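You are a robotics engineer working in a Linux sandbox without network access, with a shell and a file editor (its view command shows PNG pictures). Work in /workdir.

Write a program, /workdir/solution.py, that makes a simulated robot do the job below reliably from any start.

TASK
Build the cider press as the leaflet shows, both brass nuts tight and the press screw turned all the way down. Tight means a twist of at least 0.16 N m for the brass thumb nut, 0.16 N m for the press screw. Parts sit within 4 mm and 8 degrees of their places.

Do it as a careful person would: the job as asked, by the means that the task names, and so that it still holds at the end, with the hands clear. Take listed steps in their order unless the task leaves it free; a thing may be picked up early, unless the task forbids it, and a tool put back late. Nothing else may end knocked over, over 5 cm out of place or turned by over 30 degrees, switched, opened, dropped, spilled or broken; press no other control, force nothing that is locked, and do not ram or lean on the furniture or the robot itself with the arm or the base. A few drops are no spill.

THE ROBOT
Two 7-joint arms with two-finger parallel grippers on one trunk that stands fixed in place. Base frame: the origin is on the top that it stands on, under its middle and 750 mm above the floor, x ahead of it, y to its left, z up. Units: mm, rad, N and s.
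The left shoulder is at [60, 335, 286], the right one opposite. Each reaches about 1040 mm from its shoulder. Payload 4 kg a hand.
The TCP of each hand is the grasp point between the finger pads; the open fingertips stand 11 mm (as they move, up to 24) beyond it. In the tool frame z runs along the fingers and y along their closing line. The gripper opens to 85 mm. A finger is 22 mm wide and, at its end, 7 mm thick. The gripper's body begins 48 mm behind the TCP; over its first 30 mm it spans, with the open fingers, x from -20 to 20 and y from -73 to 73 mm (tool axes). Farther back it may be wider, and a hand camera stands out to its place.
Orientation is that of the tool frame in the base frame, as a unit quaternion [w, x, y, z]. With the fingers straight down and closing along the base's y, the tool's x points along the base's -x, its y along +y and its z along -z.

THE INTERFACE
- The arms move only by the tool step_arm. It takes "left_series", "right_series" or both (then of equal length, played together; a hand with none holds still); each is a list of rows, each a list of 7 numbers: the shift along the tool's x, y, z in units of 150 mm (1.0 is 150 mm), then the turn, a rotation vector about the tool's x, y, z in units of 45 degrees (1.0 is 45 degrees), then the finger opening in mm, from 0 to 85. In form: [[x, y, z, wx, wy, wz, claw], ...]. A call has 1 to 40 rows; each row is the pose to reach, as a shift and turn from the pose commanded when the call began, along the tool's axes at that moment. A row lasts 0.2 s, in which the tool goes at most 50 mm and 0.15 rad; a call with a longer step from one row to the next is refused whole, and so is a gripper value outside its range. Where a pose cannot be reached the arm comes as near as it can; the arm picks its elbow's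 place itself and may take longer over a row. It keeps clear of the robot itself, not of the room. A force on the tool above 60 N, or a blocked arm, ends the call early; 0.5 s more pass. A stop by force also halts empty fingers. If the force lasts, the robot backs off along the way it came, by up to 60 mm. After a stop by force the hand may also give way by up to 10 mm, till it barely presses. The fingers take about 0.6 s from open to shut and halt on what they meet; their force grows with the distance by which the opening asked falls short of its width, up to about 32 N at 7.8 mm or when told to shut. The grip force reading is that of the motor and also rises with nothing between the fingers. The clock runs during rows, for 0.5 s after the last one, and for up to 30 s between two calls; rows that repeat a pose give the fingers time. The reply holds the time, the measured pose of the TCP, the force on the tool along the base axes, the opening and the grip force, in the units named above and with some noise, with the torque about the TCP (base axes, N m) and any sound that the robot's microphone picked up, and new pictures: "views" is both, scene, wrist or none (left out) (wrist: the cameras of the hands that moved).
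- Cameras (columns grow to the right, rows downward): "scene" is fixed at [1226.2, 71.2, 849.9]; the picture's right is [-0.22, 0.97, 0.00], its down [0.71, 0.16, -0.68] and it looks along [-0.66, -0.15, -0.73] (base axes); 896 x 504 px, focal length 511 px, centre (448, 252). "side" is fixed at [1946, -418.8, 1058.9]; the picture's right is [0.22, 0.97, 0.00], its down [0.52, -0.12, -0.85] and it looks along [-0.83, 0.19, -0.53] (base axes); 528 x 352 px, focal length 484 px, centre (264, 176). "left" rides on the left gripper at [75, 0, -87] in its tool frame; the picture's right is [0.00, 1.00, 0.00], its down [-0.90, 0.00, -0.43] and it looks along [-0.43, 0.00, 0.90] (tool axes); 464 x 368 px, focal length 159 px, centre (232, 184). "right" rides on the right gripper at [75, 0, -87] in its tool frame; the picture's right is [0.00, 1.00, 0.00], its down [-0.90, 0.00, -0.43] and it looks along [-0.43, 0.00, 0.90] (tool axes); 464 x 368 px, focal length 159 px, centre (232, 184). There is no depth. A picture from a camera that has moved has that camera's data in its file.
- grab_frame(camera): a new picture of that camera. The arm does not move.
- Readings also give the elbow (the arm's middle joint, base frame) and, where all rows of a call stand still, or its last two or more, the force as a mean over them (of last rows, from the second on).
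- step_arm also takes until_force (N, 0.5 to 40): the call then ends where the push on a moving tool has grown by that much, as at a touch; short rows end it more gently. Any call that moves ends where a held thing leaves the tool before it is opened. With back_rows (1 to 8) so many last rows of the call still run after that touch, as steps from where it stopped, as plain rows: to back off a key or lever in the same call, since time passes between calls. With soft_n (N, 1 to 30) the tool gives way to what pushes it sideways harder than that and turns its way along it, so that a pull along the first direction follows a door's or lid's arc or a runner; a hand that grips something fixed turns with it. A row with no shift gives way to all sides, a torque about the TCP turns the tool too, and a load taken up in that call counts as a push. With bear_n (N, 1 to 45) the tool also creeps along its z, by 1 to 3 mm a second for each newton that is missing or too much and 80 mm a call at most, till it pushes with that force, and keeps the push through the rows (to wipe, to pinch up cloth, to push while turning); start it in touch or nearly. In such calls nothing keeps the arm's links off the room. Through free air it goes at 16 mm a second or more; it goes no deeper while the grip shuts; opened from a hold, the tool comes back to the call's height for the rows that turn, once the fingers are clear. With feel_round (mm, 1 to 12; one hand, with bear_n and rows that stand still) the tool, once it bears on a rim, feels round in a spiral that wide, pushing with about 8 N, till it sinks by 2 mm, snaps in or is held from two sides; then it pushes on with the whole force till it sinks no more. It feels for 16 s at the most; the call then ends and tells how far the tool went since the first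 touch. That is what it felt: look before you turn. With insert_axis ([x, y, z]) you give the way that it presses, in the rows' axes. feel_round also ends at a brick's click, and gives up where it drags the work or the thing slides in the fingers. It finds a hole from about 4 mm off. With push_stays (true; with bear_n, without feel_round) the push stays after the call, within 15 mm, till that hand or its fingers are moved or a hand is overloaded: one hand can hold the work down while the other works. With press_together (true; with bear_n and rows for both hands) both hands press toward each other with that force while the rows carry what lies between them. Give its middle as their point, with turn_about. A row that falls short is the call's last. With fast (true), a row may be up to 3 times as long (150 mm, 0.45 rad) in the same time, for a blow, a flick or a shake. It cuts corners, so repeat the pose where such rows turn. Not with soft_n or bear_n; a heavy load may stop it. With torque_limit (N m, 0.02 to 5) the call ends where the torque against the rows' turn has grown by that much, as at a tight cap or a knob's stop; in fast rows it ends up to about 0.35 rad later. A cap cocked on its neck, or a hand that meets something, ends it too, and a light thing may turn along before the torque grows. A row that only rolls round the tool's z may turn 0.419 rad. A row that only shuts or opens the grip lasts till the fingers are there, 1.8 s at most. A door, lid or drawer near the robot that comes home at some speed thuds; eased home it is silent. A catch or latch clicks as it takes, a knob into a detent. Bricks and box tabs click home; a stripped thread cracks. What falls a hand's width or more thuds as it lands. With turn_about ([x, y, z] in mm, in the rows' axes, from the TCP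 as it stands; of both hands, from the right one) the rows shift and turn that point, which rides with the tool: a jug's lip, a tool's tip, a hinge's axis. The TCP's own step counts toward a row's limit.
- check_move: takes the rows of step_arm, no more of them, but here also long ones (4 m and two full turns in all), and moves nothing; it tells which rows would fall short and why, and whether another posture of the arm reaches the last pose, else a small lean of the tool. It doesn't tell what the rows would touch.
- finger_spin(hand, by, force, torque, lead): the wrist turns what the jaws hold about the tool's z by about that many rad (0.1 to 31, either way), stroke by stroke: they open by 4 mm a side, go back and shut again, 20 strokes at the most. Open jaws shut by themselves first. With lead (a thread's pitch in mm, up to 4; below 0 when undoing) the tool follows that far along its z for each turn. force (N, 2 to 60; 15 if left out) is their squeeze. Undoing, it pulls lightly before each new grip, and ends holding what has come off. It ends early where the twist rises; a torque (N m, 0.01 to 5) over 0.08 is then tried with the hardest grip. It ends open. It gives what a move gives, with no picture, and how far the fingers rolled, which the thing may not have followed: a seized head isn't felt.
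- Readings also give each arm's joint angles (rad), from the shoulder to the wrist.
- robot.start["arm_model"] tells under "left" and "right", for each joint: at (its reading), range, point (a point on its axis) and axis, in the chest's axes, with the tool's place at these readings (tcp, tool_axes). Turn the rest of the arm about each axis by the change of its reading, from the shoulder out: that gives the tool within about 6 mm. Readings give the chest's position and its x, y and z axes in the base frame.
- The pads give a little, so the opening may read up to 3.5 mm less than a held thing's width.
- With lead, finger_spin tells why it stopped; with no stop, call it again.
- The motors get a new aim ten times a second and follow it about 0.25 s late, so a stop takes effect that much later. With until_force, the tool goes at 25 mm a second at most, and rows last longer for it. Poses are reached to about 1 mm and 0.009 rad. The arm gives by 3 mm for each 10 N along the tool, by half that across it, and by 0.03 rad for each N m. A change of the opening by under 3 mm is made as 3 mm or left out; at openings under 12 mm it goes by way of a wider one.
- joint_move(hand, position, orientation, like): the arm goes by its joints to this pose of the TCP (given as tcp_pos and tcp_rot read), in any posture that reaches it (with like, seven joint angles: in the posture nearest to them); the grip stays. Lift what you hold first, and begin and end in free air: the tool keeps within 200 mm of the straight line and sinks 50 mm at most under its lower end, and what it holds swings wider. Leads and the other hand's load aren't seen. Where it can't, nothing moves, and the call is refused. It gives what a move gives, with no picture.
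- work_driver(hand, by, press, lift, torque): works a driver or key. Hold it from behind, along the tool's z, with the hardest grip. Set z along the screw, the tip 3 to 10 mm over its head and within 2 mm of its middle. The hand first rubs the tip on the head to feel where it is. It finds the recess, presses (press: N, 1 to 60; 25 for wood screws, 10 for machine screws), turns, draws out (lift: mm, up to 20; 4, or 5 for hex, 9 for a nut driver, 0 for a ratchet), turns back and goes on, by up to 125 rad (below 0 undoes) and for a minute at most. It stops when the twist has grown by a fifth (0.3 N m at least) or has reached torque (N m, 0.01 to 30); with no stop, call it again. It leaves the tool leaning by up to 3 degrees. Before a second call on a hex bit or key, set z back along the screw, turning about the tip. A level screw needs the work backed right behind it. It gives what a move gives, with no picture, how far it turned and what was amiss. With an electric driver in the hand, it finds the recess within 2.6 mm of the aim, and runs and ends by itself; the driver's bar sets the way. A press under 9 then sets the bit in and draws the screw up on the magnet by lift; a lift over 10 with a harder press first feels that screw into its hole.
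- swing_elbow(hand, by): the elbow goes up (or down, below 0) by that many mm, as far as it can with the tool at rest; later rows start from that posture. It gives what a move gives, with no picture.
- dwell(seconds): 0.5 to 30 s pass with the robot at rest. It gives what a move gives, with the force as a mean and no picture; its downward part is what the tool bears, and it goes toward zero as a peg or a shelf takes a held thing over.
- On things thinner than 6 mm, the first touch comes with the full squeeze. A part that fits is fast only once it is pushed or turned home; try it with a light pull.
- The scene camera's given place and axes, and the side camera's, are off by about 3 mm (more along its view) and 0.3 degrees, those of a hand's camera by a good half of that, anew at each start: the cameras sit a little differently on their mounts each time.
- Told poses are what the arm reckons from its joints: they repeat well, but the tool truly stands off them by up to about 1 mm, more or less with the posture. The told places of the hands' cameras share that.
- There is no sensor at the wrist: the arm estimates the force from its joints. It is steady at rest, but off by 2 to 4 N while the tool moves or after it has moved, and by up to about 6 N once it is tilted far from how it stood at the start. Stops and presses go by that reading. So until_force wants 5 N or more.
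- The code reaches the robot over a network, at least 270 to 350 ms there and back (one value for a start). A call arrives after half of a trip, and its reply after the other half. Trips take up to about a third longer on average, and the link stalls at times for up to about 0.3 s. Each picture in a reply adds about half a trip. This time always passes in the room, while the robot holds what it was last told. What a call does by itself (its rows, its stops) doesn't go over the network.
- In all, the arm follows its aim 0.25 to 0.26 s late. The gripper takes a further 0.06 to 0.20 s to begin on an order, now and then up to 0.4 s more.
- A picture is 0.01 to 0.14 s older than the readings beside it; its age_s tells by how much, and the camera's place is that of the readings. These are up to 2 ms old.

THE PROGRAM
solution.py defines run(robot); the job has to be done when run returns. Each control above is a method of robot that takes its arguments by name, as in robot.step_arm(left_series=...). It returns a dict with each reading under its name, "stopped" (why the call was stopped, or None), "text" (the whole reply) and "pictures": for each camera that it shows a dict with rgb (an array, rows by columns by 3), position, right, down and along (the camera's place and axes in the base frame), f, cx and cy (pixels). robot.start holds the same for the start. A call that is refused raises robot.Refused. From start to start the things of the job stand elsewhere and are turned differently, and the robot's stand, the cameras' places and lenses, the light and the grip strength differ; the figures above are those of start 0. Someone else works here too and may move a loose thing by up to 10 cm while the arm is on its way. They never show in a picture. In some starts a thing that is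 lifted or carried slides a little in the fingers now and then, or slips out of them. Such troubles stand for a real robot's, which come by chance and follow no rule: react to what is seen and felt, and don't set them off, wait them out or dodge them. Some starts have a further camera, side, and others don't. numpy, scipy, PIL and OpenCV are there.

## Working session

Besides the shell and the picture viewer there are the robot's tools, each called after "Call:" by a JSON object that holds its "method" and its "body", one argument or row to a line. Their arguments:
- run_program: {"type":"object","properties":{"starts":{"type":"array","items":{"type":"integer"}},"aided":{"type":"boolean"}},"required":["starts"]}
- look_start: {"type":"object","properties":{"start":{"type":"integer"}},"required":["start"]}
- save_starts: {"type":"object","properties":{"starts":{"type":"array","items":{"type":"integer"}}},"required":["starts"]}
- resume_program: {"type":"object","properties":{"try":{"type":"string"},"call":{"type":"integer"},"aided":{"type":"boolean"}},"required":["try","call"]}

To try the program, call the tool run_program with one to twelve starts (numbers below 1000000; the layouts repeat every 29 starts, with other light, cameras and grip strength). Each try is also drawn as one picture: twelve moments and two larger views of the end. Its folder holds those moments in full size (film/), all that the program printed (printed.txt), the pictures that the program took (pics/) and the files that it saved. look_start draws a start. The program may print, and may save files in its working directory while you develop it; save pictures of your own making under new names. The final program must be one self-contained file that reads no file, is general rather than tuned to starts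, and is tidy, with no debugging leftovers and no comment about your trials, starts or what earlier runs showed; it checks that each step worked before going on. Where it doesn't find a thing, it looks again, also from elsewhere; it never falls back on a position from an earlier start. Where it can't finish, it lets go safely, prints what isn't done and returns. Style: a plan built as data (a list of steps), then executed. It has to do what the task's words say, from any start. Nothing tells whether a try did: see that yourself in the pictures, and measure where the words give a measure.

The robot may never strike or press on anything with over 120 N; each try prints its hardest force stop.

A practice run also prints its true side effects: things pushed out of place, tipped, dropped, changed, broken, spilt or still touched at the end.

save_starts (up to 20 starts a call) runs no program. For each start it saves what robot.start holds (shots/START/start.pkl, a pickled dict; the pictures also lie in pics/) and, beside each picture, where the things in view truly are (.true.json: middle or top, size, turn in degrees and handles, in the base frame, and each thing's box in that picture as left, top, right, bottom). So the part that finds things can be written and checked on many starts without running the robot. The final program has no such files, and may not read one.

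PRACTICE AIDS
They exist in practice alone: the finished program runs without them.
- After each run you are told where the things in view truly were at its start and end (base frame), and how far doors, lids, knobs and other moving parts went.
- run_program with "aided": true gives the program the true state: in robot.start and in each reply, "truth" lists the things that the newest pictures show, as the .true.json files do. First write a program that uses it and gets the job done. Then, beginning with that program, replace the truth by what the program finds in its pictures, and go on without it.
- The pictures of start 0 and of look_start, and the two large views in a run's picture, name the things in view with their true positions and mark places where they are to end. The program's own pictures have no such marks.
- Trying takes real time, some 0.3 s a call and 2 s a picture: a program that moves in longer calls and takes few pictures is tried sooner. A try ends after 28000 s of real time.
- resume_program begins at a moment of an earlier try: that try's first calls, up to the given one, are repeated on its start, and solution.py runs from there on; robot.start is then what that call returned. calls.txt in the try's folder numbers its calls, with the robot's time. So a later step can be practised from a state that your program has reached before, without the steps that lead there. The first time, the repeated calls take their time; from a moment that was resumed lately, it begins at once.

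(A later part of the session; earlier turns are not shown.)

```bash
cd /workdir && cat src/10_geometry.py src/20_kit.py src/50_bench.py
```

```text
import contextlib
import copy
import functools
import itertools
from collections import namedtuple

import cv2
import numpy as np
from scipy import ndimage, optimize
from scipy.spatial.transform import Rotation


class Trouble(Exception):
    """A step did not work out. Lost is the part that is in doubt since, as it was last known."""

    def __init__(self, message, lost=None):
        super().__init__(message)
        self.lost = lost


class NoOutlook(Trouble):
    """No hand camera can be brought to see a place."""


# ---------------------------------------------------------------- geometry
# Poses are 4 x 4 matrices; lengths are in mm, angles in rad.

X, Y, Z = np.eye(3)
DEG = np.pi / 180


def frame(axes=None, origin=(0, 0, 0)):
    pose = np.eye(4)
    if axes is not None:
        pose[:3, :3] = axes
    pose[:3, 3] = origin
    return pose


def shift(*offset):
    return frame(None, np.ravel(offset))


def turn(vector):
    return frame(Rotation.from_rotvec(vector).as_matrix())


def spot(point, yaw=0.0):
    return shift(point) @ turn(Z * yaw)


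def twist(values):
    """The pose of a shift and a rotation vector, given as six numbers."""
    return shift(values[:3]) @ turn(values[3:])


def untwist(pose):
    return np.r_[pose[:3, 3], Rotation.from_matrix(pose[:3, :3]).as_rotvec()]


def inverse(pose):
    return frame(pose[:3, :3].T, -pose[:3, :3].T @ pose[:3, 3])


def carry(pose, points):
    return np.asarray(points, float) @ pose[:3, :3].T + pose[:3, 3]


def carry_each(poses, points):
    """The points as each of the poses carries them."""
    return points @ np.swapaxes(poses[..., :3, :3], -1, -2) + poses[..., None, :3, 3]


def unit(vectors):
    return vectors / (np.linalg.norm(vectors, axis=-1, keepdims=True) + 1e-12)


def angle_between(a, b):
    return np.arccos(np.clip((unit(a) * unit(b)).sum(-1), -1, 1))


def swing(a, b):
    """The shortest turn that takes direction a to direction b."""
    return turn(unit(np.cross(a, b)) * angle_between(a, b))


def heading(vector):
    return np.arctan2(vector[1], vector[0])


def all_round(count):
    return np.arange(count) * 2 * np.pi / count


def circle(radius, angles, z=0.0):
    angles = np.asarray(angles, float)
    return np.stack([radius * np.cos(angles), radius * np.sin(angles), np.full_like(angles, z)], -1)


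def pointing_down(yaw):
    """Fingers straight down, the camera's side of the hand toward yaw."""
    return turn(Z * yaw) @ turn(X * np.pi)


def spaced(low, high, step):
    """The middles of even pieces of about this size."""
    count = max(1, int(round((high - low) / step)))
    return low + (np.arange(count) + 0.5) * (high - low) / count


def plane_grid(xs, ys):
    return np.stack(np.meshgrid(xs, ys, [0.0], indexing="ij"), -1)[:, :, 0]


def slab_span(start, way, low, high):
    """Where rays enter and leave the layer between two values of a coordinate."""
    way = np.where(np.abs(way) < 1e-9, 1e-9, way)
    a, b = (low - start) / way, (high - start) / way
    return np.minimum(a, b), np.maximum(a, b)


class Block:
    """A box along the axes of its owner."""

    def __init__(self, x, y, z):
        self.low, self.high = np.sort(np.array([x, y, z], float)).T
        self.middle, self.half = (self.low + self.high) / 2, (self.high - self.low) / 2

    def within(self, other, gap):
        return np.all(np.abs(self.middle - other.middle) < self.half + other.half + gap)

    def distance(self, points):
        out = np.abs(points - self.middle) - self.half
        return np.linalg.norm(np.maximum(out, 0), axis=-1) + np.minimum(out.max(-1), 0)

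    def hides(self, points, eye, margin):
        enter, leave = slab_span(points, eye - points, self.low - margin, self.high + margin)
        return np.maximum(enter.max(1), 0) < np.minimum(leave.min(1), 1)

    def edges(self, eye, step):
        """Points on the edges, and the edges' directions there."""
        for axis in range(3):
            run = spaced(self.low[axis], self.high[axis], step)
            for corner in itertools.product((-1, 1), repeat=2):
                points = np.tile(self.middle + np.insert(corner, axis, 0) * self.half, (len(run), 1))
                points[:, axis] = run
                yield points, np.tile(np.eye(3)[axis], (len(run), 1))

    def skin(self, step):
        ticks = [np.linspace(a, b, int((b - a) / step) + 2) for a, b in zip(self.low, self.high)]
        points = np.stack(np.meshgrid(*ticks), -1).reshape(-1, 3)
        return points[self.distance(points) > -1e-6]


class Round(Block):
    """A cylinder along the z axis of its owner, bored through if bore is given."""

    def __init__(self, radius, z, at=(0, 0), bore=0.0):
        super().__init__((at[0] - radius, at[0] + radius), (at[1] - radius, at[1] + radius), z)
        self.radius, self.bore, self.z = radius, bore, z
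        self.foot = np.array([at[0], at[1], 0.0])

    def distance(self, points):
        local = points - self.foot
        out = np.hypot(local[..., 0], local[..., 1])
        side = np.maximum(out - self.radius, self.bore - out) if self.bore else out - self.radius
        end = np.maximum(self.z[0] - local[..., 2], local[..., 2] - self.z[1])
        return np.hypot(np.maximum(side, 0), np.maximum(end, 0)) + np.minimum(np.maximum(side, end), 0)

    def hides(self, points, eye, margin):
        start, way = points - self.foot, eye - points
        square = (way[:, :2] ** 2).sum(1) + 1e-9
        nearest = -(start[:, :2] * way[:, :2]).sum(1) / square
        miss = (start[:, :2] ** 2).sum(1) - nearest ** 2 * square
        outer, inner = (np.sqrt(np.maximum(r ** 2 - miss, 0) / square)
                        for r in (self.radius + margin, max(self.bore - margin, 0) if self.bore else 0))
        enter, leave = slab_span(start[:, 2], way[:, 2], self.z[0] - margin, self.z[1] + margin)
        enter = np.maximum(np.maximum(enter, nearest - outer), 0)
        leave = np.minimum(np.minimum(leave, nearest + outer), 1)
        return (enter < leave) & ((enter < nearest - inner) | (leave > nearest + inner))

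    def edges(self, eye, step):
        """Points on the rims and on the two outlines seen from the eye, and the directions there."""
        for radius, z in itertools.product(filter(None, (self.radius, self.bore)), self.z):
            angles = spaced(0, 2 * np.pi, min(step / radius, 0.5))
            yield self.foot + circle(radius, angles, z), circle(1, angles + np.pi / 2)
        toward = eye - self.foot
        if np.hypot(*toward[:2]) > self.radius:
            run = spaced(*self.z, step)[:, None] * Z
            for side in (-1, 1):
                angle = heading(toward) + side * np.arccos(self.radius / np.hypot(*toward[:2]))
                yield self.foot + circle(self.radius, angle) + run, np.tile(Z, (len(run), 1))

    def skin(self, step):
        heights = np.linspace(*self.z, int((self.z[1] - self.z[0]) / step) + 2)
        rings = [(self.radius, z) for z in heights]
        rings += itertools.product(spaced(self.bore, self.radius, step), self.z)
        return self.foot + np.concatenate([circle(r, spaced(0, 2 * np.pi, min(step / r, 1)), z) for r, z in rings])


def distance_to(solids, points):
    return np.min([solid.distance(points) for solid in solids], 0)


def hidden_by(solids, points, eye, margin):
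    return np.any([solid.hides(points, eye, margin) for solid in solids], 0)


def bounds_of(solids):
    return Block(*zip(np.min([solid.low for solid in solids], 0), np.max([solid.high for solid in solids], 0)))


def skin_of(solids, step):
    return np.concatenate([solid.skin(step) for solid in solids])


# ---------------------------------------------------------------- the hand

CAMERA_PLACE = np.array([75.0, 0.0, -87.0])
PAD_HALF_WIDTH, PAD_THICKNESS = 11.0, 13.5
WRIST_SOLIDS = [Round(40, (-150, -92)), Round(46, (-330, -150)), Block((-58, -30), (-19, 19), (-119, -82)),
                Block((38, 101), (-21, 21), (-122, -79)), Block((35, 72), (-46, 46), (-180, -148))]


def fingertip(width):
    """How far the fingertips stand beyond the TCP at this opening."""
    return np.sqrt(57.15 ** 2 - (width / 2 - 6) ** 2) - 33.0


def finger_solids(width):
    gap, tip, span = width / 2, fingertip(width), 65 + 8 * width / 85
    solids = [Block((-19.5, 19.5), (-span, span), (-95, -46))]
    for side in (-1, 1):
        pad = (side * gap, side * (gap + PAD_THICKNESS))
        solids += [Block((-PAD_HALF_WIDTH, PAD_HALF_WIDTH), pad, (tip - 38, tip)),
                   Block((-14.5, 14.5), (side * gap, side * (gap + 31)), (tip - 52, tip - 36)),
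                   Block((-19.5, 19.5), (side * 0.8 * gap, side * min(span, gap + 42)), (-47, tip - 50))]
    return solids


@functools.lru_cache
def hand_skin(width):
    """Points on the hand, each with the room to keep round it as a fourth number."""
    wrist, fingers = skin_of(WRIST_SOLIDS, 13), skin_of(finger_solids(width), 5.5)
    return np.r_[np.insert(wrist, 3, 5.0, 1), np.insert(fingers, 3, 0.0, 1)]


# ---------------------------------------------------------------- the kit
# The press's frame lies on the table under the middle of the sieve plate, with x through
# the two posts and the spout toward -y. A loose part's frame lies in the middle of its foot.

BOARD_TOP, SIEVE_TOP, HOOP_SEAT, BEAM_SEAT, POST_TOP = 9.0, 42.0, 92.0, 151.0, 181.0
SLOT_ANGLES = all_round(12) + 15 * DEG
SLOT_RADIUS, SLOT_FLOOR = 53.0, 27.0
SIEVE_HOLES = np.concatenate([circle(radius, SLOT_ANGLES, SIEVE_TOP) for radius in (18, 34)])
POST_PLACES = ((-86.0, 0.0), (86.0, 0.0))
STAND_PLACE = (-165.0, -70.0)
RACK_COLUMNS = (-239, -281, -323, -365)
RACK_PLACES = [shift(x, y, BOARD_TOP) for x in RACK_COLUMNS for y in (-80, -20, 40)]

BOARD = Block((-400, 400), (-156, 134), (-50, BOARD_TOP))
TRAY = [Block((-110, 110), (-42, 42), (9, 29)), Block((-76, 76), (-76, 76), (9, 29)),
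        Block((-14, 14), (-100, -76), (9, 29)), Round(67, (9, SIEVE_TOP))]
TRAY += [Round(36, (9, 29), at) for at in itertools.product((-74, 74), (-41, 41))]
POSTS = [Round(radius, z, at) for at in POST_PLACES
         for radius, z in ((8, (22, HOOP_SEAT)), (6, (HOOP_SEAT, BEAM_SEAT)), (4, (BEAM_SEAT, POST_TOP)))]
STAND = [Round(15.5, (9, 36), STAND_PLACE, bore=6.75)]
RAILS = [Block((x + 5.5 * side, x + 11 * side), (-110, 70), (9, 22)) for x in RACK_COLUMNS for side in (-1, 1)]

BARE_BOARD = plane_grid(np.arange(-390, 391, 15), np.arange(-145, 126, 15)).reshape(-1, 3) + BOARD_TOP * Z
BARE_BOARD = BARE_BOARD[distance_to(TRAY + RAILS, BARE_BOARD) > 12]

# The fingers come down the z axis of a hold's pose and shut along its y. They touch on a line of half length
# span, or as far to its sides as girth, and their tips go past its middle by depth. Cost tells how much worse
# than the best hold it is.
Hold = namedtuple("Hold", "pose span depth width cost girth", defaults=(0.0,))
PITH_DEPTH = 2.3


class Kind:
    """A sort of thing. Core is the height of its bulk. Twins are the turns that leave it the same, fits those in
    which its seat takes it. Lies are the tilts, each with a spin about its own axis (degrees), that it may rest in;
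    at the last tilt it is laid on its side."""

    def __init__(self, name, colour, solids, core=0.0, twins=(np.eye(4),), holds=(), lies=((0, 0),), fits=None):
        self.name, self.colour, self.solids, self.holds = name, colour, solids, holds
        self.core, self.twins, self.fits = core * Z, np.array(twins), np.array(fits or twins)
        self.bounds = bounds_of(solids)
        self.size = np.linalg.norm(self.bounds.half)
        self.skin = skin_of(solids, 6)
        outward = [distance_to(solids, self.skin + axis) - distance_to(solids, self.skin - axis) for axis in (X, Y, Z)]
        self.pith = self.skin - PITH_DEPTH * np.clip(np.transpose(outward), -1, 1)
        poses = [turn(Y * tilt * DEG) @ turn(Z * spin * DEG) @ shift(-self.core) for tilt, spin in lies]
        self.attitudes = [attitude for pose in poses for attitude in self.facing_all_ways(pose, 22)]
        self.on_side = [shift(0, 0, -carry(pose, self.skin)[:, 2].min()) @ pose
                        for pose, (tilt, _) in zip(poses, lies) if tilt == lies[-1][0]]

    def facing_all_ways(self, pose, girth=1000):
        """The pose in a dozen turns about the vertical for each girth of its reach, less those that look the same."""
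        reach = np.linalg.norm(carry(pose, self.skin)[:, :2], axis=1).max()
        poses = []
        for yaw in all_round(12 * int(np.ceil(reach / girth))):
            turned = turn(Z * yaw) @ pose
            if all(np.abs(turned @ self.twins - other).max((1, 2)).min() > 0.01 for other in poses):
                poses.append(turned)
        return poses


def spun(count, flip_height=None):
    """Even turns about z; with flip_height, the same again upside down."""
    flips = [np.eye(4)] + ([shift(0, 0, flip_height) @ turn(X * np.pi)] if flip_height else [])
    return [flip @ turn(Z * angle) for flip in flips for angle in all_round(count)]


DISC_LIES = [(tilt, 0) for tilt in (180, 0, 15, 30, 45, 60, 90)]
FACE_ON = turn(-X * 90 * DEG)
STAVE = Kind("stave", "oak", [Block((-5, 5), (-11, 11), (0, 88))], 44, spun(2, 88),
             [Hold(spot(78 * Z, 90 * DEG), 9, 12, 10, 0), Hold(spot(79 * Z), 8, 9, 22, 0.3)]
             + [Hold(spot(z * Z, yaw), 3, 14, width, 1 + (80 - z) / 50, 3)
                for z in (44, 60, 72, 81) for yaw, width in ((90 * DEG, 10), (0, 22))],
             [(0, 0), (90, 0), (90, 90)])
HOOP = Kind("hoop", "dark",
            [Round(66, (0, 16), bore=61)] + [Round(13.25, (0, 16), at, bore=6.45) for at in POST_PLACES]
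            + [Block((63 * side, 76 * side), (-7.75, 7.75), (0, 16)) for side in (-1, 1)], 8, spun(2, 16),
            [Hold(spot(circle(63.5, angle, 8), angle + side * 90 * DEG), 7, 5, 6, abs(angle - 90 * DEG) / 3)
             for angle in np.arange(45, 136, 15) * DEG for side in (-1, 1)])
PLUNGER = Kind("plunger", "oak", [Round(45, (0, 12.5)), Round(15, (12.5, 78)), Round(6.5, (78, 88))], 12, spun(24),
               [Hold(spot(68 * Z), 9, 11, 30, 0), Hold(spot(48 * Z), 9, 11, 30, 0.5)], [(0, 0), (10, 0), (111, 0)])
CAP = Kind("cap", "warm", [Round(16, (0, 16))], 8, spun(24),
           [Hold(spot(8 * Z), 7, 5.5, 32, 0), Hold(spot(8 * Z) @ FACE_ON, 4, 5, 16, 1)], DISC_LIES[1:])
BEAM = Kind("beam", "red",
            [Round(17, (0, 18), bore=7.75)] + [Round(12.75, (0, 14), at, bore=4.25) for at in POST_PLACES]
            + [Block((12 * side, 80 * side), (-10.75, 10.75), (0, 14)) for side in (-1, 1)], 9, spun(2),
            [Hold(spot(9 * Z), 8, 6.5, 34, 0)] + [Hold(spot((31, 0, 7), yaw), 6, 4.5, 21.5, 0.5) for yaw in (0, np.pi)])
NUT = Kind("nut", "warm", [Round(15, (4.5, 15.5), bore=4), Round(8, (0, 4.5), bore=4)], 10, spun(24),
           [Hold(spot(10 * Z), 5, 6.5, 28.5, 0), Hold(spot(10 * Z) @ turn(X * np.pi), 5, 4, 28.5, 0.2),
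            Hold(spot(7.75 * Z) @ FACE_ON, 4, 5, 15.5, 1)], DISC_LIES)
SCREW = Kind("screw", "dark",
             [Round(21, (46, 64))] + [Round(8, (46, 64), at[:2]) for at in circle(19, all_round(6))]
             + [Round(9.5, (32, 46)), Round(5, (0, 32))], 53, spun(6),
             [Hold(spot(55 * Z), 8, 9, 49, 0), Hold(spot(55 * Z, 90 * DEG), 8, 9, 54.5, 0.1)]
             + [Hold(shift(0, 19, 55) @ FACE_ON @ turn(Z * yaw), 4, 5, 18, 0.7) for yaw in (0, np.pi)],
             [(0, 0), (180, 0), (110, 30), (68, 30), (90, 30)], spun(24))

BASE = Kind("base", "red", TRAY + POSTS)
RACK = Kind("rack", None, RAILS + STAND)
LEAFLET_LEAN = turn(-X * 29.5 * DEG)
LEAFLET = Kind("leaflet", "pale", [Block((-210, 210), (0, 2), (0, 302))])
BACKDROP = Kind("backdrop", None, [Block((-450, 450), (0, 60), (0, 302))])


# ---------------------------------------------------------------- the bench

class Thing:
    def __init__(self, kind, pose):
        self.kind, self.pose = kind, pose

    @property
    def middle(self):
        return carry(self.pose, self.kind.bounds.middle)

    @property
    def core(self):
        return carry(self.pose, self.kind.core)

    @property
    def top(self):
        return np.r_[self.core[:2], carry(self.pose, self.kind.skin)[:, 2].max()]


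class Bench:
    """What is known to stand where."""

    def __init__(self):
        self.press = None
        self.leaflet = None
        self.cloth = None
        self.loose = []
        self.seated = []
        self.lost = []

    def obstacles(self):
        """Each thing with the doubt about its place. Until the leaflet is found, all behind the board is shut."""
        leaflet = self.leaflet or Thing(BACKDROP, self.press @ shift(0, BOARD.high[1] + 15, 0) @ LEAFLET_LEAN)
        fixed = [Thing(BASE, self.press), Thing(RACK, self.press)] + self.seated
        loose = self.loose + [self.cloth] * bool(self.cloth)
        return [(thing, 0.0) for thing in fixed] + [(thing, 2.5) for thing in loose] + [(leaflet, 6.0)]

    def imagine(self, thing, pose):
        """The loose thing and the bench as they would be with the thing at this pose."""
        moved, after = Thing(thing.kind, pose), copy.copy(self)
        after.loose = [moved if other is thing else other for other in self.loose]
        return moved, after

    @contextlib.contextmanager
    def presume_seated(self, thing):
        """Counts the part as seated, and as lost if there is trouble."""
        self.seated.append(thing)
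        try:
            yield thing
        except Trouble:
            self.lost.append(self.seated.pop())
            raise

    def above_ground(self, points):
        """The distance of points from the table and the board."""
        return np.minimum(points[..., 2], BOARD.distance(carry(inverse(self.press), points)))

    def room(self, body, ignore=None, enough=20.0):
        """The least distance between the body's points and anything on the bench."""
        body = body[body[:, 2] - body[:, 3] < 300]
        return self.room_beside(body, ignore, np.min(self.above_ground(body[:, :3]) - body[:, 3], initial=enough))

    def room_beside(self, body, ignore, least):
        """The same as room, the ground left out."""
        points, keep = body[:, :3], body[:, 3]
        for thing, doubt in self.obstacles():
            radius = thing.kind.size + doubt + max(least, 0)
            near = np.square(points - thing.middle).sum(1) < np.square(radius + keep)
            if thing is not ignore and near.any():
                local = carry(inverse(thing.pose), points[near])
                least = min(least, (distance_to(thing.kind.solids, local) - keep[near]).min() - doubt)
        return least

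    def relief(self, middle, step, half, ignore):
        """The heights of all that stands round the middle, on a grid along the axes of that pose."""
        ticks = np.arange(-half, half + 1) * step
        ground = carry(middle, plane_grid(ticks, ticks))
        heights = np.where(self.above_ground(ground + 5 * Z) < 0, BOARD_TOP, 0).astype(np.float32)
        skins = [carry(thing.pose, thing.kind.skin) for thing in self.screens(ignore)]
        points = carry(inverse(middle), np.concatenate(skins))
        cells = np.round(points[:, :2] / step).astype(int) + half
        inside = np.all((cells >= 0) & (cells <= 2 * half), 1)
        np.maximum.at(heights, tuple(cells[inside].T), points[inside, 2])
        return ndimage.grey_closing(heights, size=(int(7 / step) + 1,) * 2)

    def rack_place(self, kind, pose):
        """The pose squared up between the rack's rails, if it is that of a stave standing there; else None."""
        local = inverse(self.press) @ pose
        x, y, z = carry(local, kind.core)
        column = min(RACK_COLUMNS, key=lambda column: abs(column - x))
        if kind is STAVE and abs(x - column) < 7 and -110 < y < 70 and 45 < z < 62 and abs(local[2, 2]) > 0.95:
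            return self.press @ shift(column, y, BOARD_TOP)
        return None

    def screens(self, ignore=None):
        """What may stand between a camera and a part."""
        return [thing for thing, _ in self.obstacles() if thing is not ignore and thing.kind is not BACKDROP]
```

```bash
cd /workdir && cat src/30_vision.py src/65_grasp.py
```

```text
# ---------------------------------------------------------------- seeing

def ramp(values, low, high):
    return np.clip((values - low) / (high - low), 0, 1)


def in_sight(points, eye, screens):
    """Which of the points none of these things hides from the eye."""
    free = np.ones(len(points), bool)
    for screen in screens:
        into = inverse(screen.pose)
        local, local_eye = carry(into, points), carry(into, eye)
        behind = free & screen.kind.bounds.hides(local, local_eye, 0.5)
        if behind.any():
            free[behind] = ~hidden_by(screen.kind.solids, local[behind], local_eye, 0.5)
    return free


class View:
    """A picture with its camera. Press is the pose of the press, as far as it is known,
    and hand the pose and opening of the gripper that the camera rides on."""

    def __init__(self, picture, press=None, hand=None, mount=np.eye(4)):
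        axes = np.array([picture[name] for name in ("right", "down", "along")]).T
        self.told = frame(Rotation.from_matrix(axes).as_matrix(), picture["position"])
        self.pose = self.told @ mount
        self.focal, self.middle = picture["f"], np.array([picture["cx"], picture["cy"]]) - 0.5
        self.rgb = np.asarray(picture["rgb"], np.uint8)
        self.press, self.hand = press, hand
        self.layers = {}

    @property
    def eye(self):
        return self.pose[:3, 3]

    def project(self, points, pose=None):
        local = carry(inverse(self.pose if pose is None else pose), points)
        return self.middle + self.focal * local[..., :2] / np.maximum(local[..., 2:], 1)

    def mm_per_pixel(self, point):
        return max((point - self.eye) @ self.pose[:3, 2], 20) / self.focal

    def coarser(self, point, mm_per_pixel):
        """The same view with pixels at least this large at the point."""
        shrink = min(1.0, self.mm_per_pixel(point) / mm_per_pixel)
        small = copy.copy(self)
        small.rgb = cv2.resize(self.rgb, None, fx=shrink, fy=shrink, interpolation=cv2.INTER_AREA)
        small.focal, small.middle, small.layers = self.focal * shrink, (self.middle + 0.5) * shrink - 0.5, {}
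        return small

    def sees(self, points, screens=()):
        """Which points are in the picture, and hidden neither by the hand nor by one of these things."""
        pixels = self.project(points)
        seen = np.all((pixels > 2) & (pixels < np.array(self.rgb.shape[1::-1]) - 3), -1)
        if self.hand:
            into = inverse(self.hand[0])
            seen[seen] = ~hidden_by(finger_solids(self.hand[1]), carry(into, points[seen]), carry(into, self.eye), 1.0)
        seen[seen] = in_sight(points[seen], self.eye, screens)
        return seen

    def layer(self, name):
        if name not in self.layers:
            self.layers[name] = np.asarray(LAYERS[name](self), np.float32)
        return self.layers[name]

    def sample(self, name, pixels):
        flat = np.asarray(pixels, np.float32).reshape(-1, 2)
        image = self.layer(name)
        grid = np.resize(flat, (len(flat) // 1024 + 1, 1024, 2))
        values = cv2.remap(image, grid, None, cv2.INTER_LINEAR)
        return values.reshape((-1,) + image.shape[2:])[:len(flat)].reshape(pixels.shape[:-1] + image.shape[2:])


def smooth_layer(view):
    return cv2.GaussianBlur(view.rgb.astype(np.float32), (0, 0), 0.6)


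def red_layer(view):
    r, g, b = cv2.split(view.layer("smooth"))
    return ramp((r - g - 1.5 * np.maximum(g - b, 0)) / (r + 30), 0.05, 0.25)


def dark_layer(view):
    r, g, b = cv2.split(view.layer("smooth"))
    return ramp(np.maximum(r, g), 115, 50) * ramp((r - b) / (r + 40), 0.35, 0.2)


def warm_layer(view):
    r, g, b = cv2.split(view.layer("smooth"))
    return ramp((r - b) / (r + 15), 0.3, 0.65) * (1 - view.layer("red"))


def oak_layer(view):
    """Oak is redder for its brightness than the pine board in the same picture."""
    board = carry(view.press, BARE_BOARD)
    pine = view.sample("smooth", view.project(board[view.sees(board)]))
    if len(pine) < 20:
        return view.layer("warm")
    pine = np.median(pine[pine[:, 1] >= np.median(pine[:, 1])], 0)
    r, g, b = cv2.split(view.layer("smooth") / (pine + 1))
    return ramp(3.5 * r - 4.4 * g + b, 0.18, 0.3) * ramp(b / (r + 0.05), 1.2, 1.0) * (1 - view.layer("red"))


def pale_layer(view):
    return np.log(np.maximum(view.layer("smooth")[..., 2], 50) / 50)


def grain_layer(view):
    """The direction of edges as a doubled angle, of unit length where they are clear."""
    across, down = (cv2.Scharr(view.layer("smooth"), -1, *order, scale=1 / 32) for order in ((1, 0), (0, 1)))
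    xx, yy, xy = (across ** 2).sum(-1), (down ** 2).sum(-1), (across * down).sum(-1)
    floor = 5 + 0.03 * view.layer("smooth").max(-1)
    return np.dstack([xx - yy, 2 * xy]) / (xx + yy + floor ** 2)[..., None]


LAYERS = {"smooth": smooth_layer, "red": red_layer, "dark": dark_layer, "warm": warm_layer, "oak": oak_layer,
          "pale": pale_layer, "grain": grain_layer}


def find_sieve_holes(view, press, reach):
    """Which of the sieve's holes are seen, and at which pixels; they may be off by reach (mm)."""
    scale = view.mm_per_pixel(carry(press, SIEVE_TOP * Z))
    size = max(0.9, 1.2 / scale)
    spots = ndimage.gaussian_laplace(np.log(view.rgb.mean(-1) + 20), size) * size ** 2
    view.layers["spots"] = np.clip(spots, -0.05, 0.05).astype(np.float32)
    ticks = np.arange(-reach, reach + 0.1, 0.75)
    offsets = np.stack(np.meshgrid(ticks, ticks, [0.0]), -1).reshape(-1, 1, 3)
    trials = np.concatenate([carry(press, carry(turn(Z * yaw), SIEVE_HOLES) + offsets)
                             for yaw in np.arange(-reach, reach + 0.1, 1.5) * 0.7 * DEG])
    holes = trials[view.sample("spots", view.project(trials)).sum(1).argmax()]
    seen, found = [], []
    for index in np.flatnonzero(view.sees(holes)):
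        column, row = np.round(view.project(holes[index])).astype(int)
        down, across = np.unravel_index(spots[row - 1:row + 2, column - 1:column + 2].argmax(), (3, 3))
        around = spots[row + down - 2:row + down + 1, column + across - 2:column + across + 1]
        if around.shape == (3, 3) and around[1, 1] >= max(around.max(), 0.012):
            seen.append(index)
            found.append([column + across - 1 + peak_offset(*around[1]), row + down - 1 + peak_offset(*around[:, 1])])
    return np.array(seen, int), np.reshape(found, (-1, 2))


def peak_offset(before, at, after):
    return np.clip((after - before) / 2 / np.maximum(2 * at - before - after, 1e-9), -1, 1)


def fit_sieve(views, press, mount, reach, mount_play=1e-3):
    """The press's pose and the camera's error on its mount, from the sieve's holes; None if too few fit."""
    sightings = [(view, *find_sieve_holes(view, press, reach)) for view in views]
    sightings = [sighting for sighting in sightings if len(sighting[1]) >= 10]
    if len(sightings) < 0.7 * len(views):
        return None

    def poses(values):
        return press @ shift(*values[:2], 0) @ turn(Z * values[2]), mount @ twist(values[3:])

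    def misses(values):
        new_press, new_mount = poses(values)
        pixels = [view.project(carry(new_press, SIEVE_HOLES[seen]), view.told @ new_mount) - found
                  for view, seen, found in sightings]
        return np.r_[np.concatenate(pixels).ravel(), values[3:] / mount_play / np.repeat([4.0, 0.008], 3)]

    fit = optimize.least_squares(misses, np.zeros(9), loss="soft_l1", f_scale=0.25, x_scale="jac")
    return poses(fit.x) if np.percentile(np.abs(fit.fun), 75) < 0.45 else None


Outline = namedtuple("Outline", "points normals inward")


def contour(kind, eye, step):
    """The edges of a part that the eye sees, all in the part's frame: points, directions, and the side
    on which the part lies (1 to the right as the eye sees it, -1 to the left, 0 on both)."""
    edges = [map(np.concatenate, zip(*solid.edges(eye, step))) for solid in kind.solids]
    points, ways = map(np.concatenate, zip(*edges))
    sight = unit(eye - points)
    keep = np.sum([solid.distance(points) < 0.05 for solid in kind.solids], 0) == 1
    keep &= np.abs((sight * ways).sum(1)) < 0.97
    keep[keep] = ~hidden_by(kind.solids, points[keep], eye, -0.2)
    points, ways, right = points[keep], ways[keep], unit(np.cross(ways, sight)[keep])
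    beside = np.r_[points + 1.2 * right, points - 1.2 * right]
    covered = hidden_by(kind.solids, eye + 3 * (beside - eye), eye, 0).reshape(2, -1).astype(int)
    return points, ways, covered[0] - covered[1]


def edge_pixels(view, poses, points, ways):
    """Where the points of edges show in the picture, and the normals to the right of the edges there."""
    pixels, ahead = (view.project(carry_each(poses, along)) for along in (points, points + 0.1 * ways))
    return pixels, unit(ahead - pixels)[..., ::-1] * (-1, 1)


def outline(kind, pose, view, screens=()):
    """The edges that the view should show."""
    step = max(2.0, 2.2 * view.mm_per_pixel(carry(pose, kind.bounds.middle)))
    points, ways, inward = contour(kind, carry(inverse(pose), view.eye), step)
    seen = view.sees(carry(pose, points), screens)
    return Outline(points[seen], edge_pixels(view, pose, points[seen], ways[seen])[1], inward[seen])


def edge_clarity(view, pixels, normals, inward, colour):
    """How clearly edges with these normals show at these pixels."""
    doubled = np.stack([normals[..., 0] ** 2 - normals[..., 1] ** 2, 2 * normals[..., 0] * normals[..., 1]], -1)
    along = np.maximum((view.sample("grain", pixels) * doubled).sum(-1), 0)
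    inside, outside = (view.sample(colour, pixels + side * inward[..., None] * normals) for side in (1.5, -1.5))
    return along * np.where(inward, ramp(inside - outside, -0.6, 0.3), 0.5)


@functools.cache
def sketches(kind):
    """Directions all round a part, and its contour from each: equally many points of one end, of the other end
    and of its sides."""
    heights = spaced(-1, 1, 0.01)
    sights = circle(1, 2.39996 * np.arange(len(heights))) * np.sqrt(1 - heights ** 2)[:, None] + np.outer(heights, Z)
    axis, contours = kind.bounds.half.argmax(), []
    for sight in sights:
        points, ways, inward = contour(kind, kind.core + 220 * sight, 2.0)
        end = np.sign(points - kind.core)[:, axis] * (np.abs(ways[:, axis]) < 0.7)
        groups = [np.flatnonzero((end == which) | (which not in end)) for which in (-1, 1, 0)]
        chosen = np.concatenate([group[spaced(0, len(group), len(group) / 30).astype(int)] for group in groups])
        contours.append((points[chosen], ways[chosen], inward[chosen]))
    return sights, *map(np.array, zip(*contours))


def likeness(kind, poses, views, stride=1):
    """For each of the poses, how clearly the views show both ends and the sides of the part, in its colour."""
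    sights, points, ways, inward = sketches(kind)
    shares = np.full((len(poses), 3), 0.03)
    for view, first in itertools.product(views, range(0, len(poses), 2000)):
        some = poses[first:first + 2000]
        toward = np.einsum("ni,nij->nj", view.eye - carry_each(some, kind.core[None])[:, 0], some[:, :3, :3])
        sketch = (toward @ sights.T).argmax(1), slice(stride // 2, None, stride)
        pixels, normals = edge_pixels(view, some, points[sketch], ways[sketch])
        colour = view.sample(kind.colour, pixels + 1.5 * inward[sketch][..., None] * normals)
        clarity = edge_clarity(view, pixels, normals, inward[sketch], kind.colour) * (0.2 + 0.8 * colour)
        shares[first:first + 2000] += clarity.reshape(len(some), 3, -1).mean(-1) / len(views)
    return np.cbrt(shares.prod(1))


def match_edges(view, pixels, edges, colour, reach):
    """How far along each normal the best edge lies, and how clear it is."""
    steps = np.arange(-reach - 0.5, reach + 0.6, 0.5)
    track = pixels[:, None] + steps[:, None] * edges.normals[:, None]
    ahead, behind = (view.sample("smooth", track + side * edges.normals[:, None]) for side in (0.7, -0.7))
    strength = np.linalg.norm(ahead - behind, axis=-1)
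    clear = edge_clarity(view, track, edges.normals[:, None], edges.inward[:, None], colour)
    peak = (strength[:, 1:-1] >= strength[:, :-2]) & (strength[:, 1:-1] >= strength[:, 2:])
    merit = peak * (clear * np.sqrt(strength) * np.exp(-0.8 * (steps / reach) ** 2))[:, 1:-1]
    rows, best = np.arange(len(pixels)), merit.argmax(1) + 1
    offsets = steps[best] + 0.5 * peak_offset(*(strength[rows, best + k] for k in (-1, 0, 1)))
    return offsets, clear[rows, best] * (merit.max(1) > 0)


Fit = namedtuple("Fit", "kind pose support")
REACHES = (4, 3, 2, 1.5, 1.5)


def best_of(fits):
    return max(fits, key=lambda fit: fit.support)


def refine(kind, pose, views, play, screens=(), pivot=None, reaches=REACHES):
    """Moves the part's model until its edges lie on those of the pictures. Play is how far it may be off
    along and about the axes of the pivot. Support is the share of its edges that are then borne out."""
    pivot = spot(carry(pose, kind.core), heading(pose[:3, 0])) if pivot is None else pivot
    hung, moved, support = inverse(pivot) @ pose, np.zeros(6), 0.0
    firmness = np.diag(np.r_[1 / np.square(play), 1 / 0.3 ** 2])
    for reach in reaches:
        slopes, offsets, clears = [], [], []
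        for view in views:
            edges = outline(kind, pose, view, screens)
            if len(edges.points) < 6:
                continue
            points = carry(pose, edges.points)
            pixels = view.project(points)
            offset, clear = match_edges(view, pixels, edges, kind.colour, reach)
            pull = np.stack([((view.project(points + 0.01 * axis) - pixels) * edges.normals).sum(1) / 0.01
                             for axis in pivot[:3, :3].T], 1)
            slopes.append(np.c_[pull, np.cross(carry(inverse(pivot), points) - moved[:3], pull), edges.inward])
            offsets.append(offset)
            clears.append(clear)
        if not slopes:
            return Fit(kind, pose, 0.0)
        slopes, offsets, clears = map(np.concatenate, (slopes, offsets, clears))
        step = np.zeros(7)
        for tolerance in np.geomspace(reach, 0.25 * reach, 5):
            weights = clears / (1 + ((offsets - slopes @ step) / tolerance) ** 2) ** 2
            step = np.linalg.solve(slopes.T * weights @ slopes + firmness,
                                   slopes.T * weights @ offsets - firmness @ np.r_[moved, 0])
        moved = moved + step[:6]
        pose = pivot @ twist(moved) @ hung
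        support = ramp(clears, 0.05, 0.4) @ np.exp(-((offsets - slopes @ step) / 0.7) ** 2) / (len(clears) + 15)
    return Fit(kind, pose, support)


# ---------------------------------------------------------------- choosing a grasp

APPROACH, LET_GO_BY, AMPLE_ROOM, LEAST_ROOM = 45.0, 8.0, 3.5, 0.7
GRASP_TILTS = np.array([10, 20, 30, 40, 47, 54, 60, 75, 90]) * DEG
MOST_LEAN = 60 * DEG
Transfer = namedtuple("Transfer", "arm grasp width opening goal merit")


@functools.cache
def grasps_of(kind):
    """Poses of the hand in the part's frame, the part's width there, their costs, and the fingertips' corners.
    A tilted pad reaches past the hold's line with one corner, and down along it with the other."""
    layouts = [(0, PAD_HALF_WIDTH, share) for share in (1, 0.7, 0.4)]
    layouts += itertools.product(np.r_[GRASP_TILTS, -GRASP_TILTS], (3.6, 6.5, 9.5, 12, 15), (1.6, 1, 0.6))
    grasps = []
    for hold, (tilt, past, share) in itertools.product(kind.holds, layouts):
        middle = (np.sign(tilt) * (past - PAD_HALF_WIDTH * np.cos(tilt)), 0,
                  share * hold.depth - PAD_HALF_WIDTH * abs(np.sin(tilt)))
        tips = pointing_down(0) @ shift(middle) @ turn(Y * tilt)
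        line = np.linspace(-hold.span, hold.span, 9)[:, None] * Z - np.sign(tilt) * hold.girth * X
        across, _, beyond = carry(inverse(tips), line).T
        covered = ramp(np.minimum(PAD_HALF_WIDTH - np.abs(across), -beyond), -1, 4).mean()
        cost = hold.cost + 1.2 * (1 - covered) + 0.03 * abs(across[4]) + 0.5 * np.sqrt(abs(tilt))
        corners = [(x * PAD_HALF_WIDTH, y * (hold.width / 2 + PAD_THICKNESS), fingertip(hold.width))
                   for x, y in itertools.product((-1, 1), repeat=2)]
        if covered > 0.5:
            grasps.append((hold.pose @ tips @ shift(0, 0, -fingertip(hold.width)), hold.width, cost, corners))
    return tuple(map(np.array, zip(*grasps)))


def best_with_room(hopes, room_of, to_beat):
    """The merit and number of the best choice. Each has a hope, which lack of room then lessens."""
    best = to_beat, None
    for k in np.argsort(-hopes, kind="stable"):
        if hopes[k] <= best[0] + 0.05:
            break
        room = room_of(k)
        if room > LEAST_ROOM and hopes[k] + np.sqrt(room / AMPLE_ROOM) - 1 > best[0]:
            best = hopes[k] + np.sqrt(room / AMPLE_ROOM) - 1, k
    return best


def plan_transfer(thing, goals, bench, arms, most_lean=MOST_LEAN, rise=APPROACH):
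    """The best arm (the first is favoured), grasp and goal to take the thing to one of the goals, coming
    down on it from this far up with the hand leaning no more than this; None if there is no way."""
    twins = thing.kind.twins
    grasps, widths, costs, corners = grasps_of(thing.kind)
    picks, places = thing.pose @ twins @ grasps[:, None], goals @ grasps[:, None]

    def hopes_at(poses, lean):
        usable = bench.above_ground(carry_each(poses, corners[:, None])).min(-1) > LEAST_ROOM
        usable &= angle_between(poses[..., :3, 2], -Z) < lean + 2 * DEG
        ease = np.array([arm.ease(poses) for arm in arms])
        hopes = np.where(usable & (ease > 0), np.sqrt(np.maximum(ease, 0)) - costs[:, None], -np.inf)
        return hopes - 0.1 * np.arange(len(arms))[:, None, None]

    def room_to_pick(arm, pose, width):
        """The room that the hand has on its way in and up again, and the opening that gives it most."""
        room = bench.room(arm.body([pose], width), thing, AMPLE_ROOM)
        if room <= LEAST_ROOM:
            return room, width
        room = bench.room(arm.body([shift(0, 0, up) @ pose for up in (20, APPROACH)], width), thing, room)
        way = [pose @ shift(0, 0, -back) for back in (0, 14, 28, APPROACH)]
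        return max((bench.room(arm.body(way, opening), enough=room), opening) for opening in width + (9, 14))

    def room_to_place(arm, pose, width):
        room = bench.room(arm.body([pose, pose @ shift(0, 0, -20)], width + LET_GO_BY), thing, AMPLE_ROOM)
        way = [shift(0, 0, height) @ pose for height in np.arange(0, rise, 20)]
        return room if room <= LEAST_ROOM else bench.room(arm.body(way, width), thing, room)

    pick_hopes, place_hopes = hopes_at(picks, 70 * DEG), hopes_at(places, most_lean)
    hopes = np.minimum(pick_hopes.max(-1), place_hopes.max(-1))
    best, best_merit = None, -np.inf
    for a, g in zip(*np.unravel_index(np.argsort(-hopes, None, kind="stable"), hopes.shape)):
        if hopes[a, g] <= best_merit + 0.05:
            break
        arm, width = arms[a], widths[g]
        pick_merit, i = best_with_room(pick_hopes[a, g], lambda i: room_to_pick(arm, picks[g, i], width)[0], best_merit)
        if i is not None:
            merit, k = best_with_room(place_hopes[a, g], lambda k: room_to_place(arm, places[g, k], width), best_merit)
            if k is not None:
                opening, best_merit = room_to_pick(arm, picks[g, i], width)[1], min(pick_merit, merit)
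                best = Transfer(arm, twins[i] @ grasps[g], width, opening, goals[k] @ inverse(twins[i]), best_merit)
    return best


def free_poses(attitudes, thing, bench, arms, count=4):
    """The thing's poses on the board, in these attitudes and facing all ways, where it has most room and is best
    reached: so many for each way, well apart."""
    places = np.array([shift(x, y, BOARD_TOP) for x in range(-210, 371, 20) for y in range(-130, 111, 20)])
    hands = bench.press @ places[:, None] @ np.array([pointing_down(yaw) for yaw in all_round(4)])
    eases = np.max([arm.ease(hands) for arm in arms], (0, 2))
    for attitude in itertools.chain(*map(thing.kind.facing_all_ways, attitudes)):
        skins = carry_each(places @ attitude, thing.kind.skin)
        rooms = [bench.room_beside(np.insert(carry(bench.press, skin), 3, 0, 1), thing, 80.0) for skin in skins]
        margins = -BOARD.distance(skins * (1, 1, 0) + BOARD.middle * Z).max(1)
        merits = np.min([np.array(rooms) / 80, margins / 25, eases], 0)
        least = max(0.1, merits.max() / 3)
        for _ in range(count):
            if merits.max() > least:
                best = places[merits.argmax()]
                merits[np.linalg.norm(places - best, axis=(1, 2)) < 70] = 0
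                yield bench.press @ best @ attitude


def plan_regrasp(thing, plan_finish, bench, arms):
    """A transfer to where the thing is easier to take: upright, else on its side as it is best to go on from.
    None if there is no way. Plan_finish plans the last transfer of a thing on a bench."""
    kind, stand = thing.kind, bench.press @ shift(*STAND_PLACE, BOARD_TOP)
    upright = [stand] if kind is SCREW else list(free_poses([np.eye(4)], thing, bench, arms))

    def plan_upright(thing, bench):
        goals = [pose @ fit for pose in upright for fit in kind.fits]
        return plan_transfer(thing, np.array(goals), bench, arms) if goals else None

    def plan_lying():
        best, best_merit = None, -np.inf
        for pose in free_poses(kind.on_side, thing, bench, arms):
            transfer = plan_transfer(thing, pose @ kind.twins, bench, arms)
            imagined = bench.imagine(thing, pose)
            onward = transfer and (plan_finish(*imagined) or plan_upright(*imagined))
            if onward and transfer.merit + onward.merit > best_merit:
                best, best_merit = transfer, transfer.merit + onward.merit
        return best

    return plan_upright(thing, bench) or plan_lying()


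def plan_drag(thing, bench, arms):
    """How to slide a hemmed-in thing to where it can be taken, with the shut fingertips pressed on it:
    the arm, the hand's pose on the thing, and the shift. None if there is no way."""
    def room(step):
        return bench.room(np.insert(carry(step @ thing.pose, thing.kind.skin), 3, 0, 1), thing)

    def off_board(step):
        return BOARD.distance(carry(inverse(bench.press) @ step, thing.core * (1, 1, 0)))

    def can_take(step):
        moved, after = bench.imagine(thing, step @ thing.pose)
        return plan_transfer(moved, moved.pose @ thing.kind.twins, after, arms)

    hands = [(arm, shift(thing.top + fingertip(0) * Z) @ pointing_down(yaw)) for arm in arms for yaw in all_round(12)]
    hands.sort(key=lambda pair: -pair[0].ease(pair[1]))
    for distance, azimuth in itertools.product(range(35, 200, 20), heading(thing.pose[:3, 2]) + all_round(8)):
        track = [shift(circle(along, azimuth)) for along in range(0, distance + 1, 5)]
        if (all(room(step) > min(room(track[0]), 0) - 1.5 for step in track)
                and off_board(track[-1]) <= max(off_board(track[0]), -8) and can_take(track[-4])):
            for arm, hand in hands:
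                poses = np.array([step @ hand for step in track[::3] + [shift(0, 0, APPROACH)]])
                if arm.ease(poses).min() > 0 and bench.room(arm.body(poses, 0), thing) > -0.5:
                    return arm, hand, track[-1]
    return None
```

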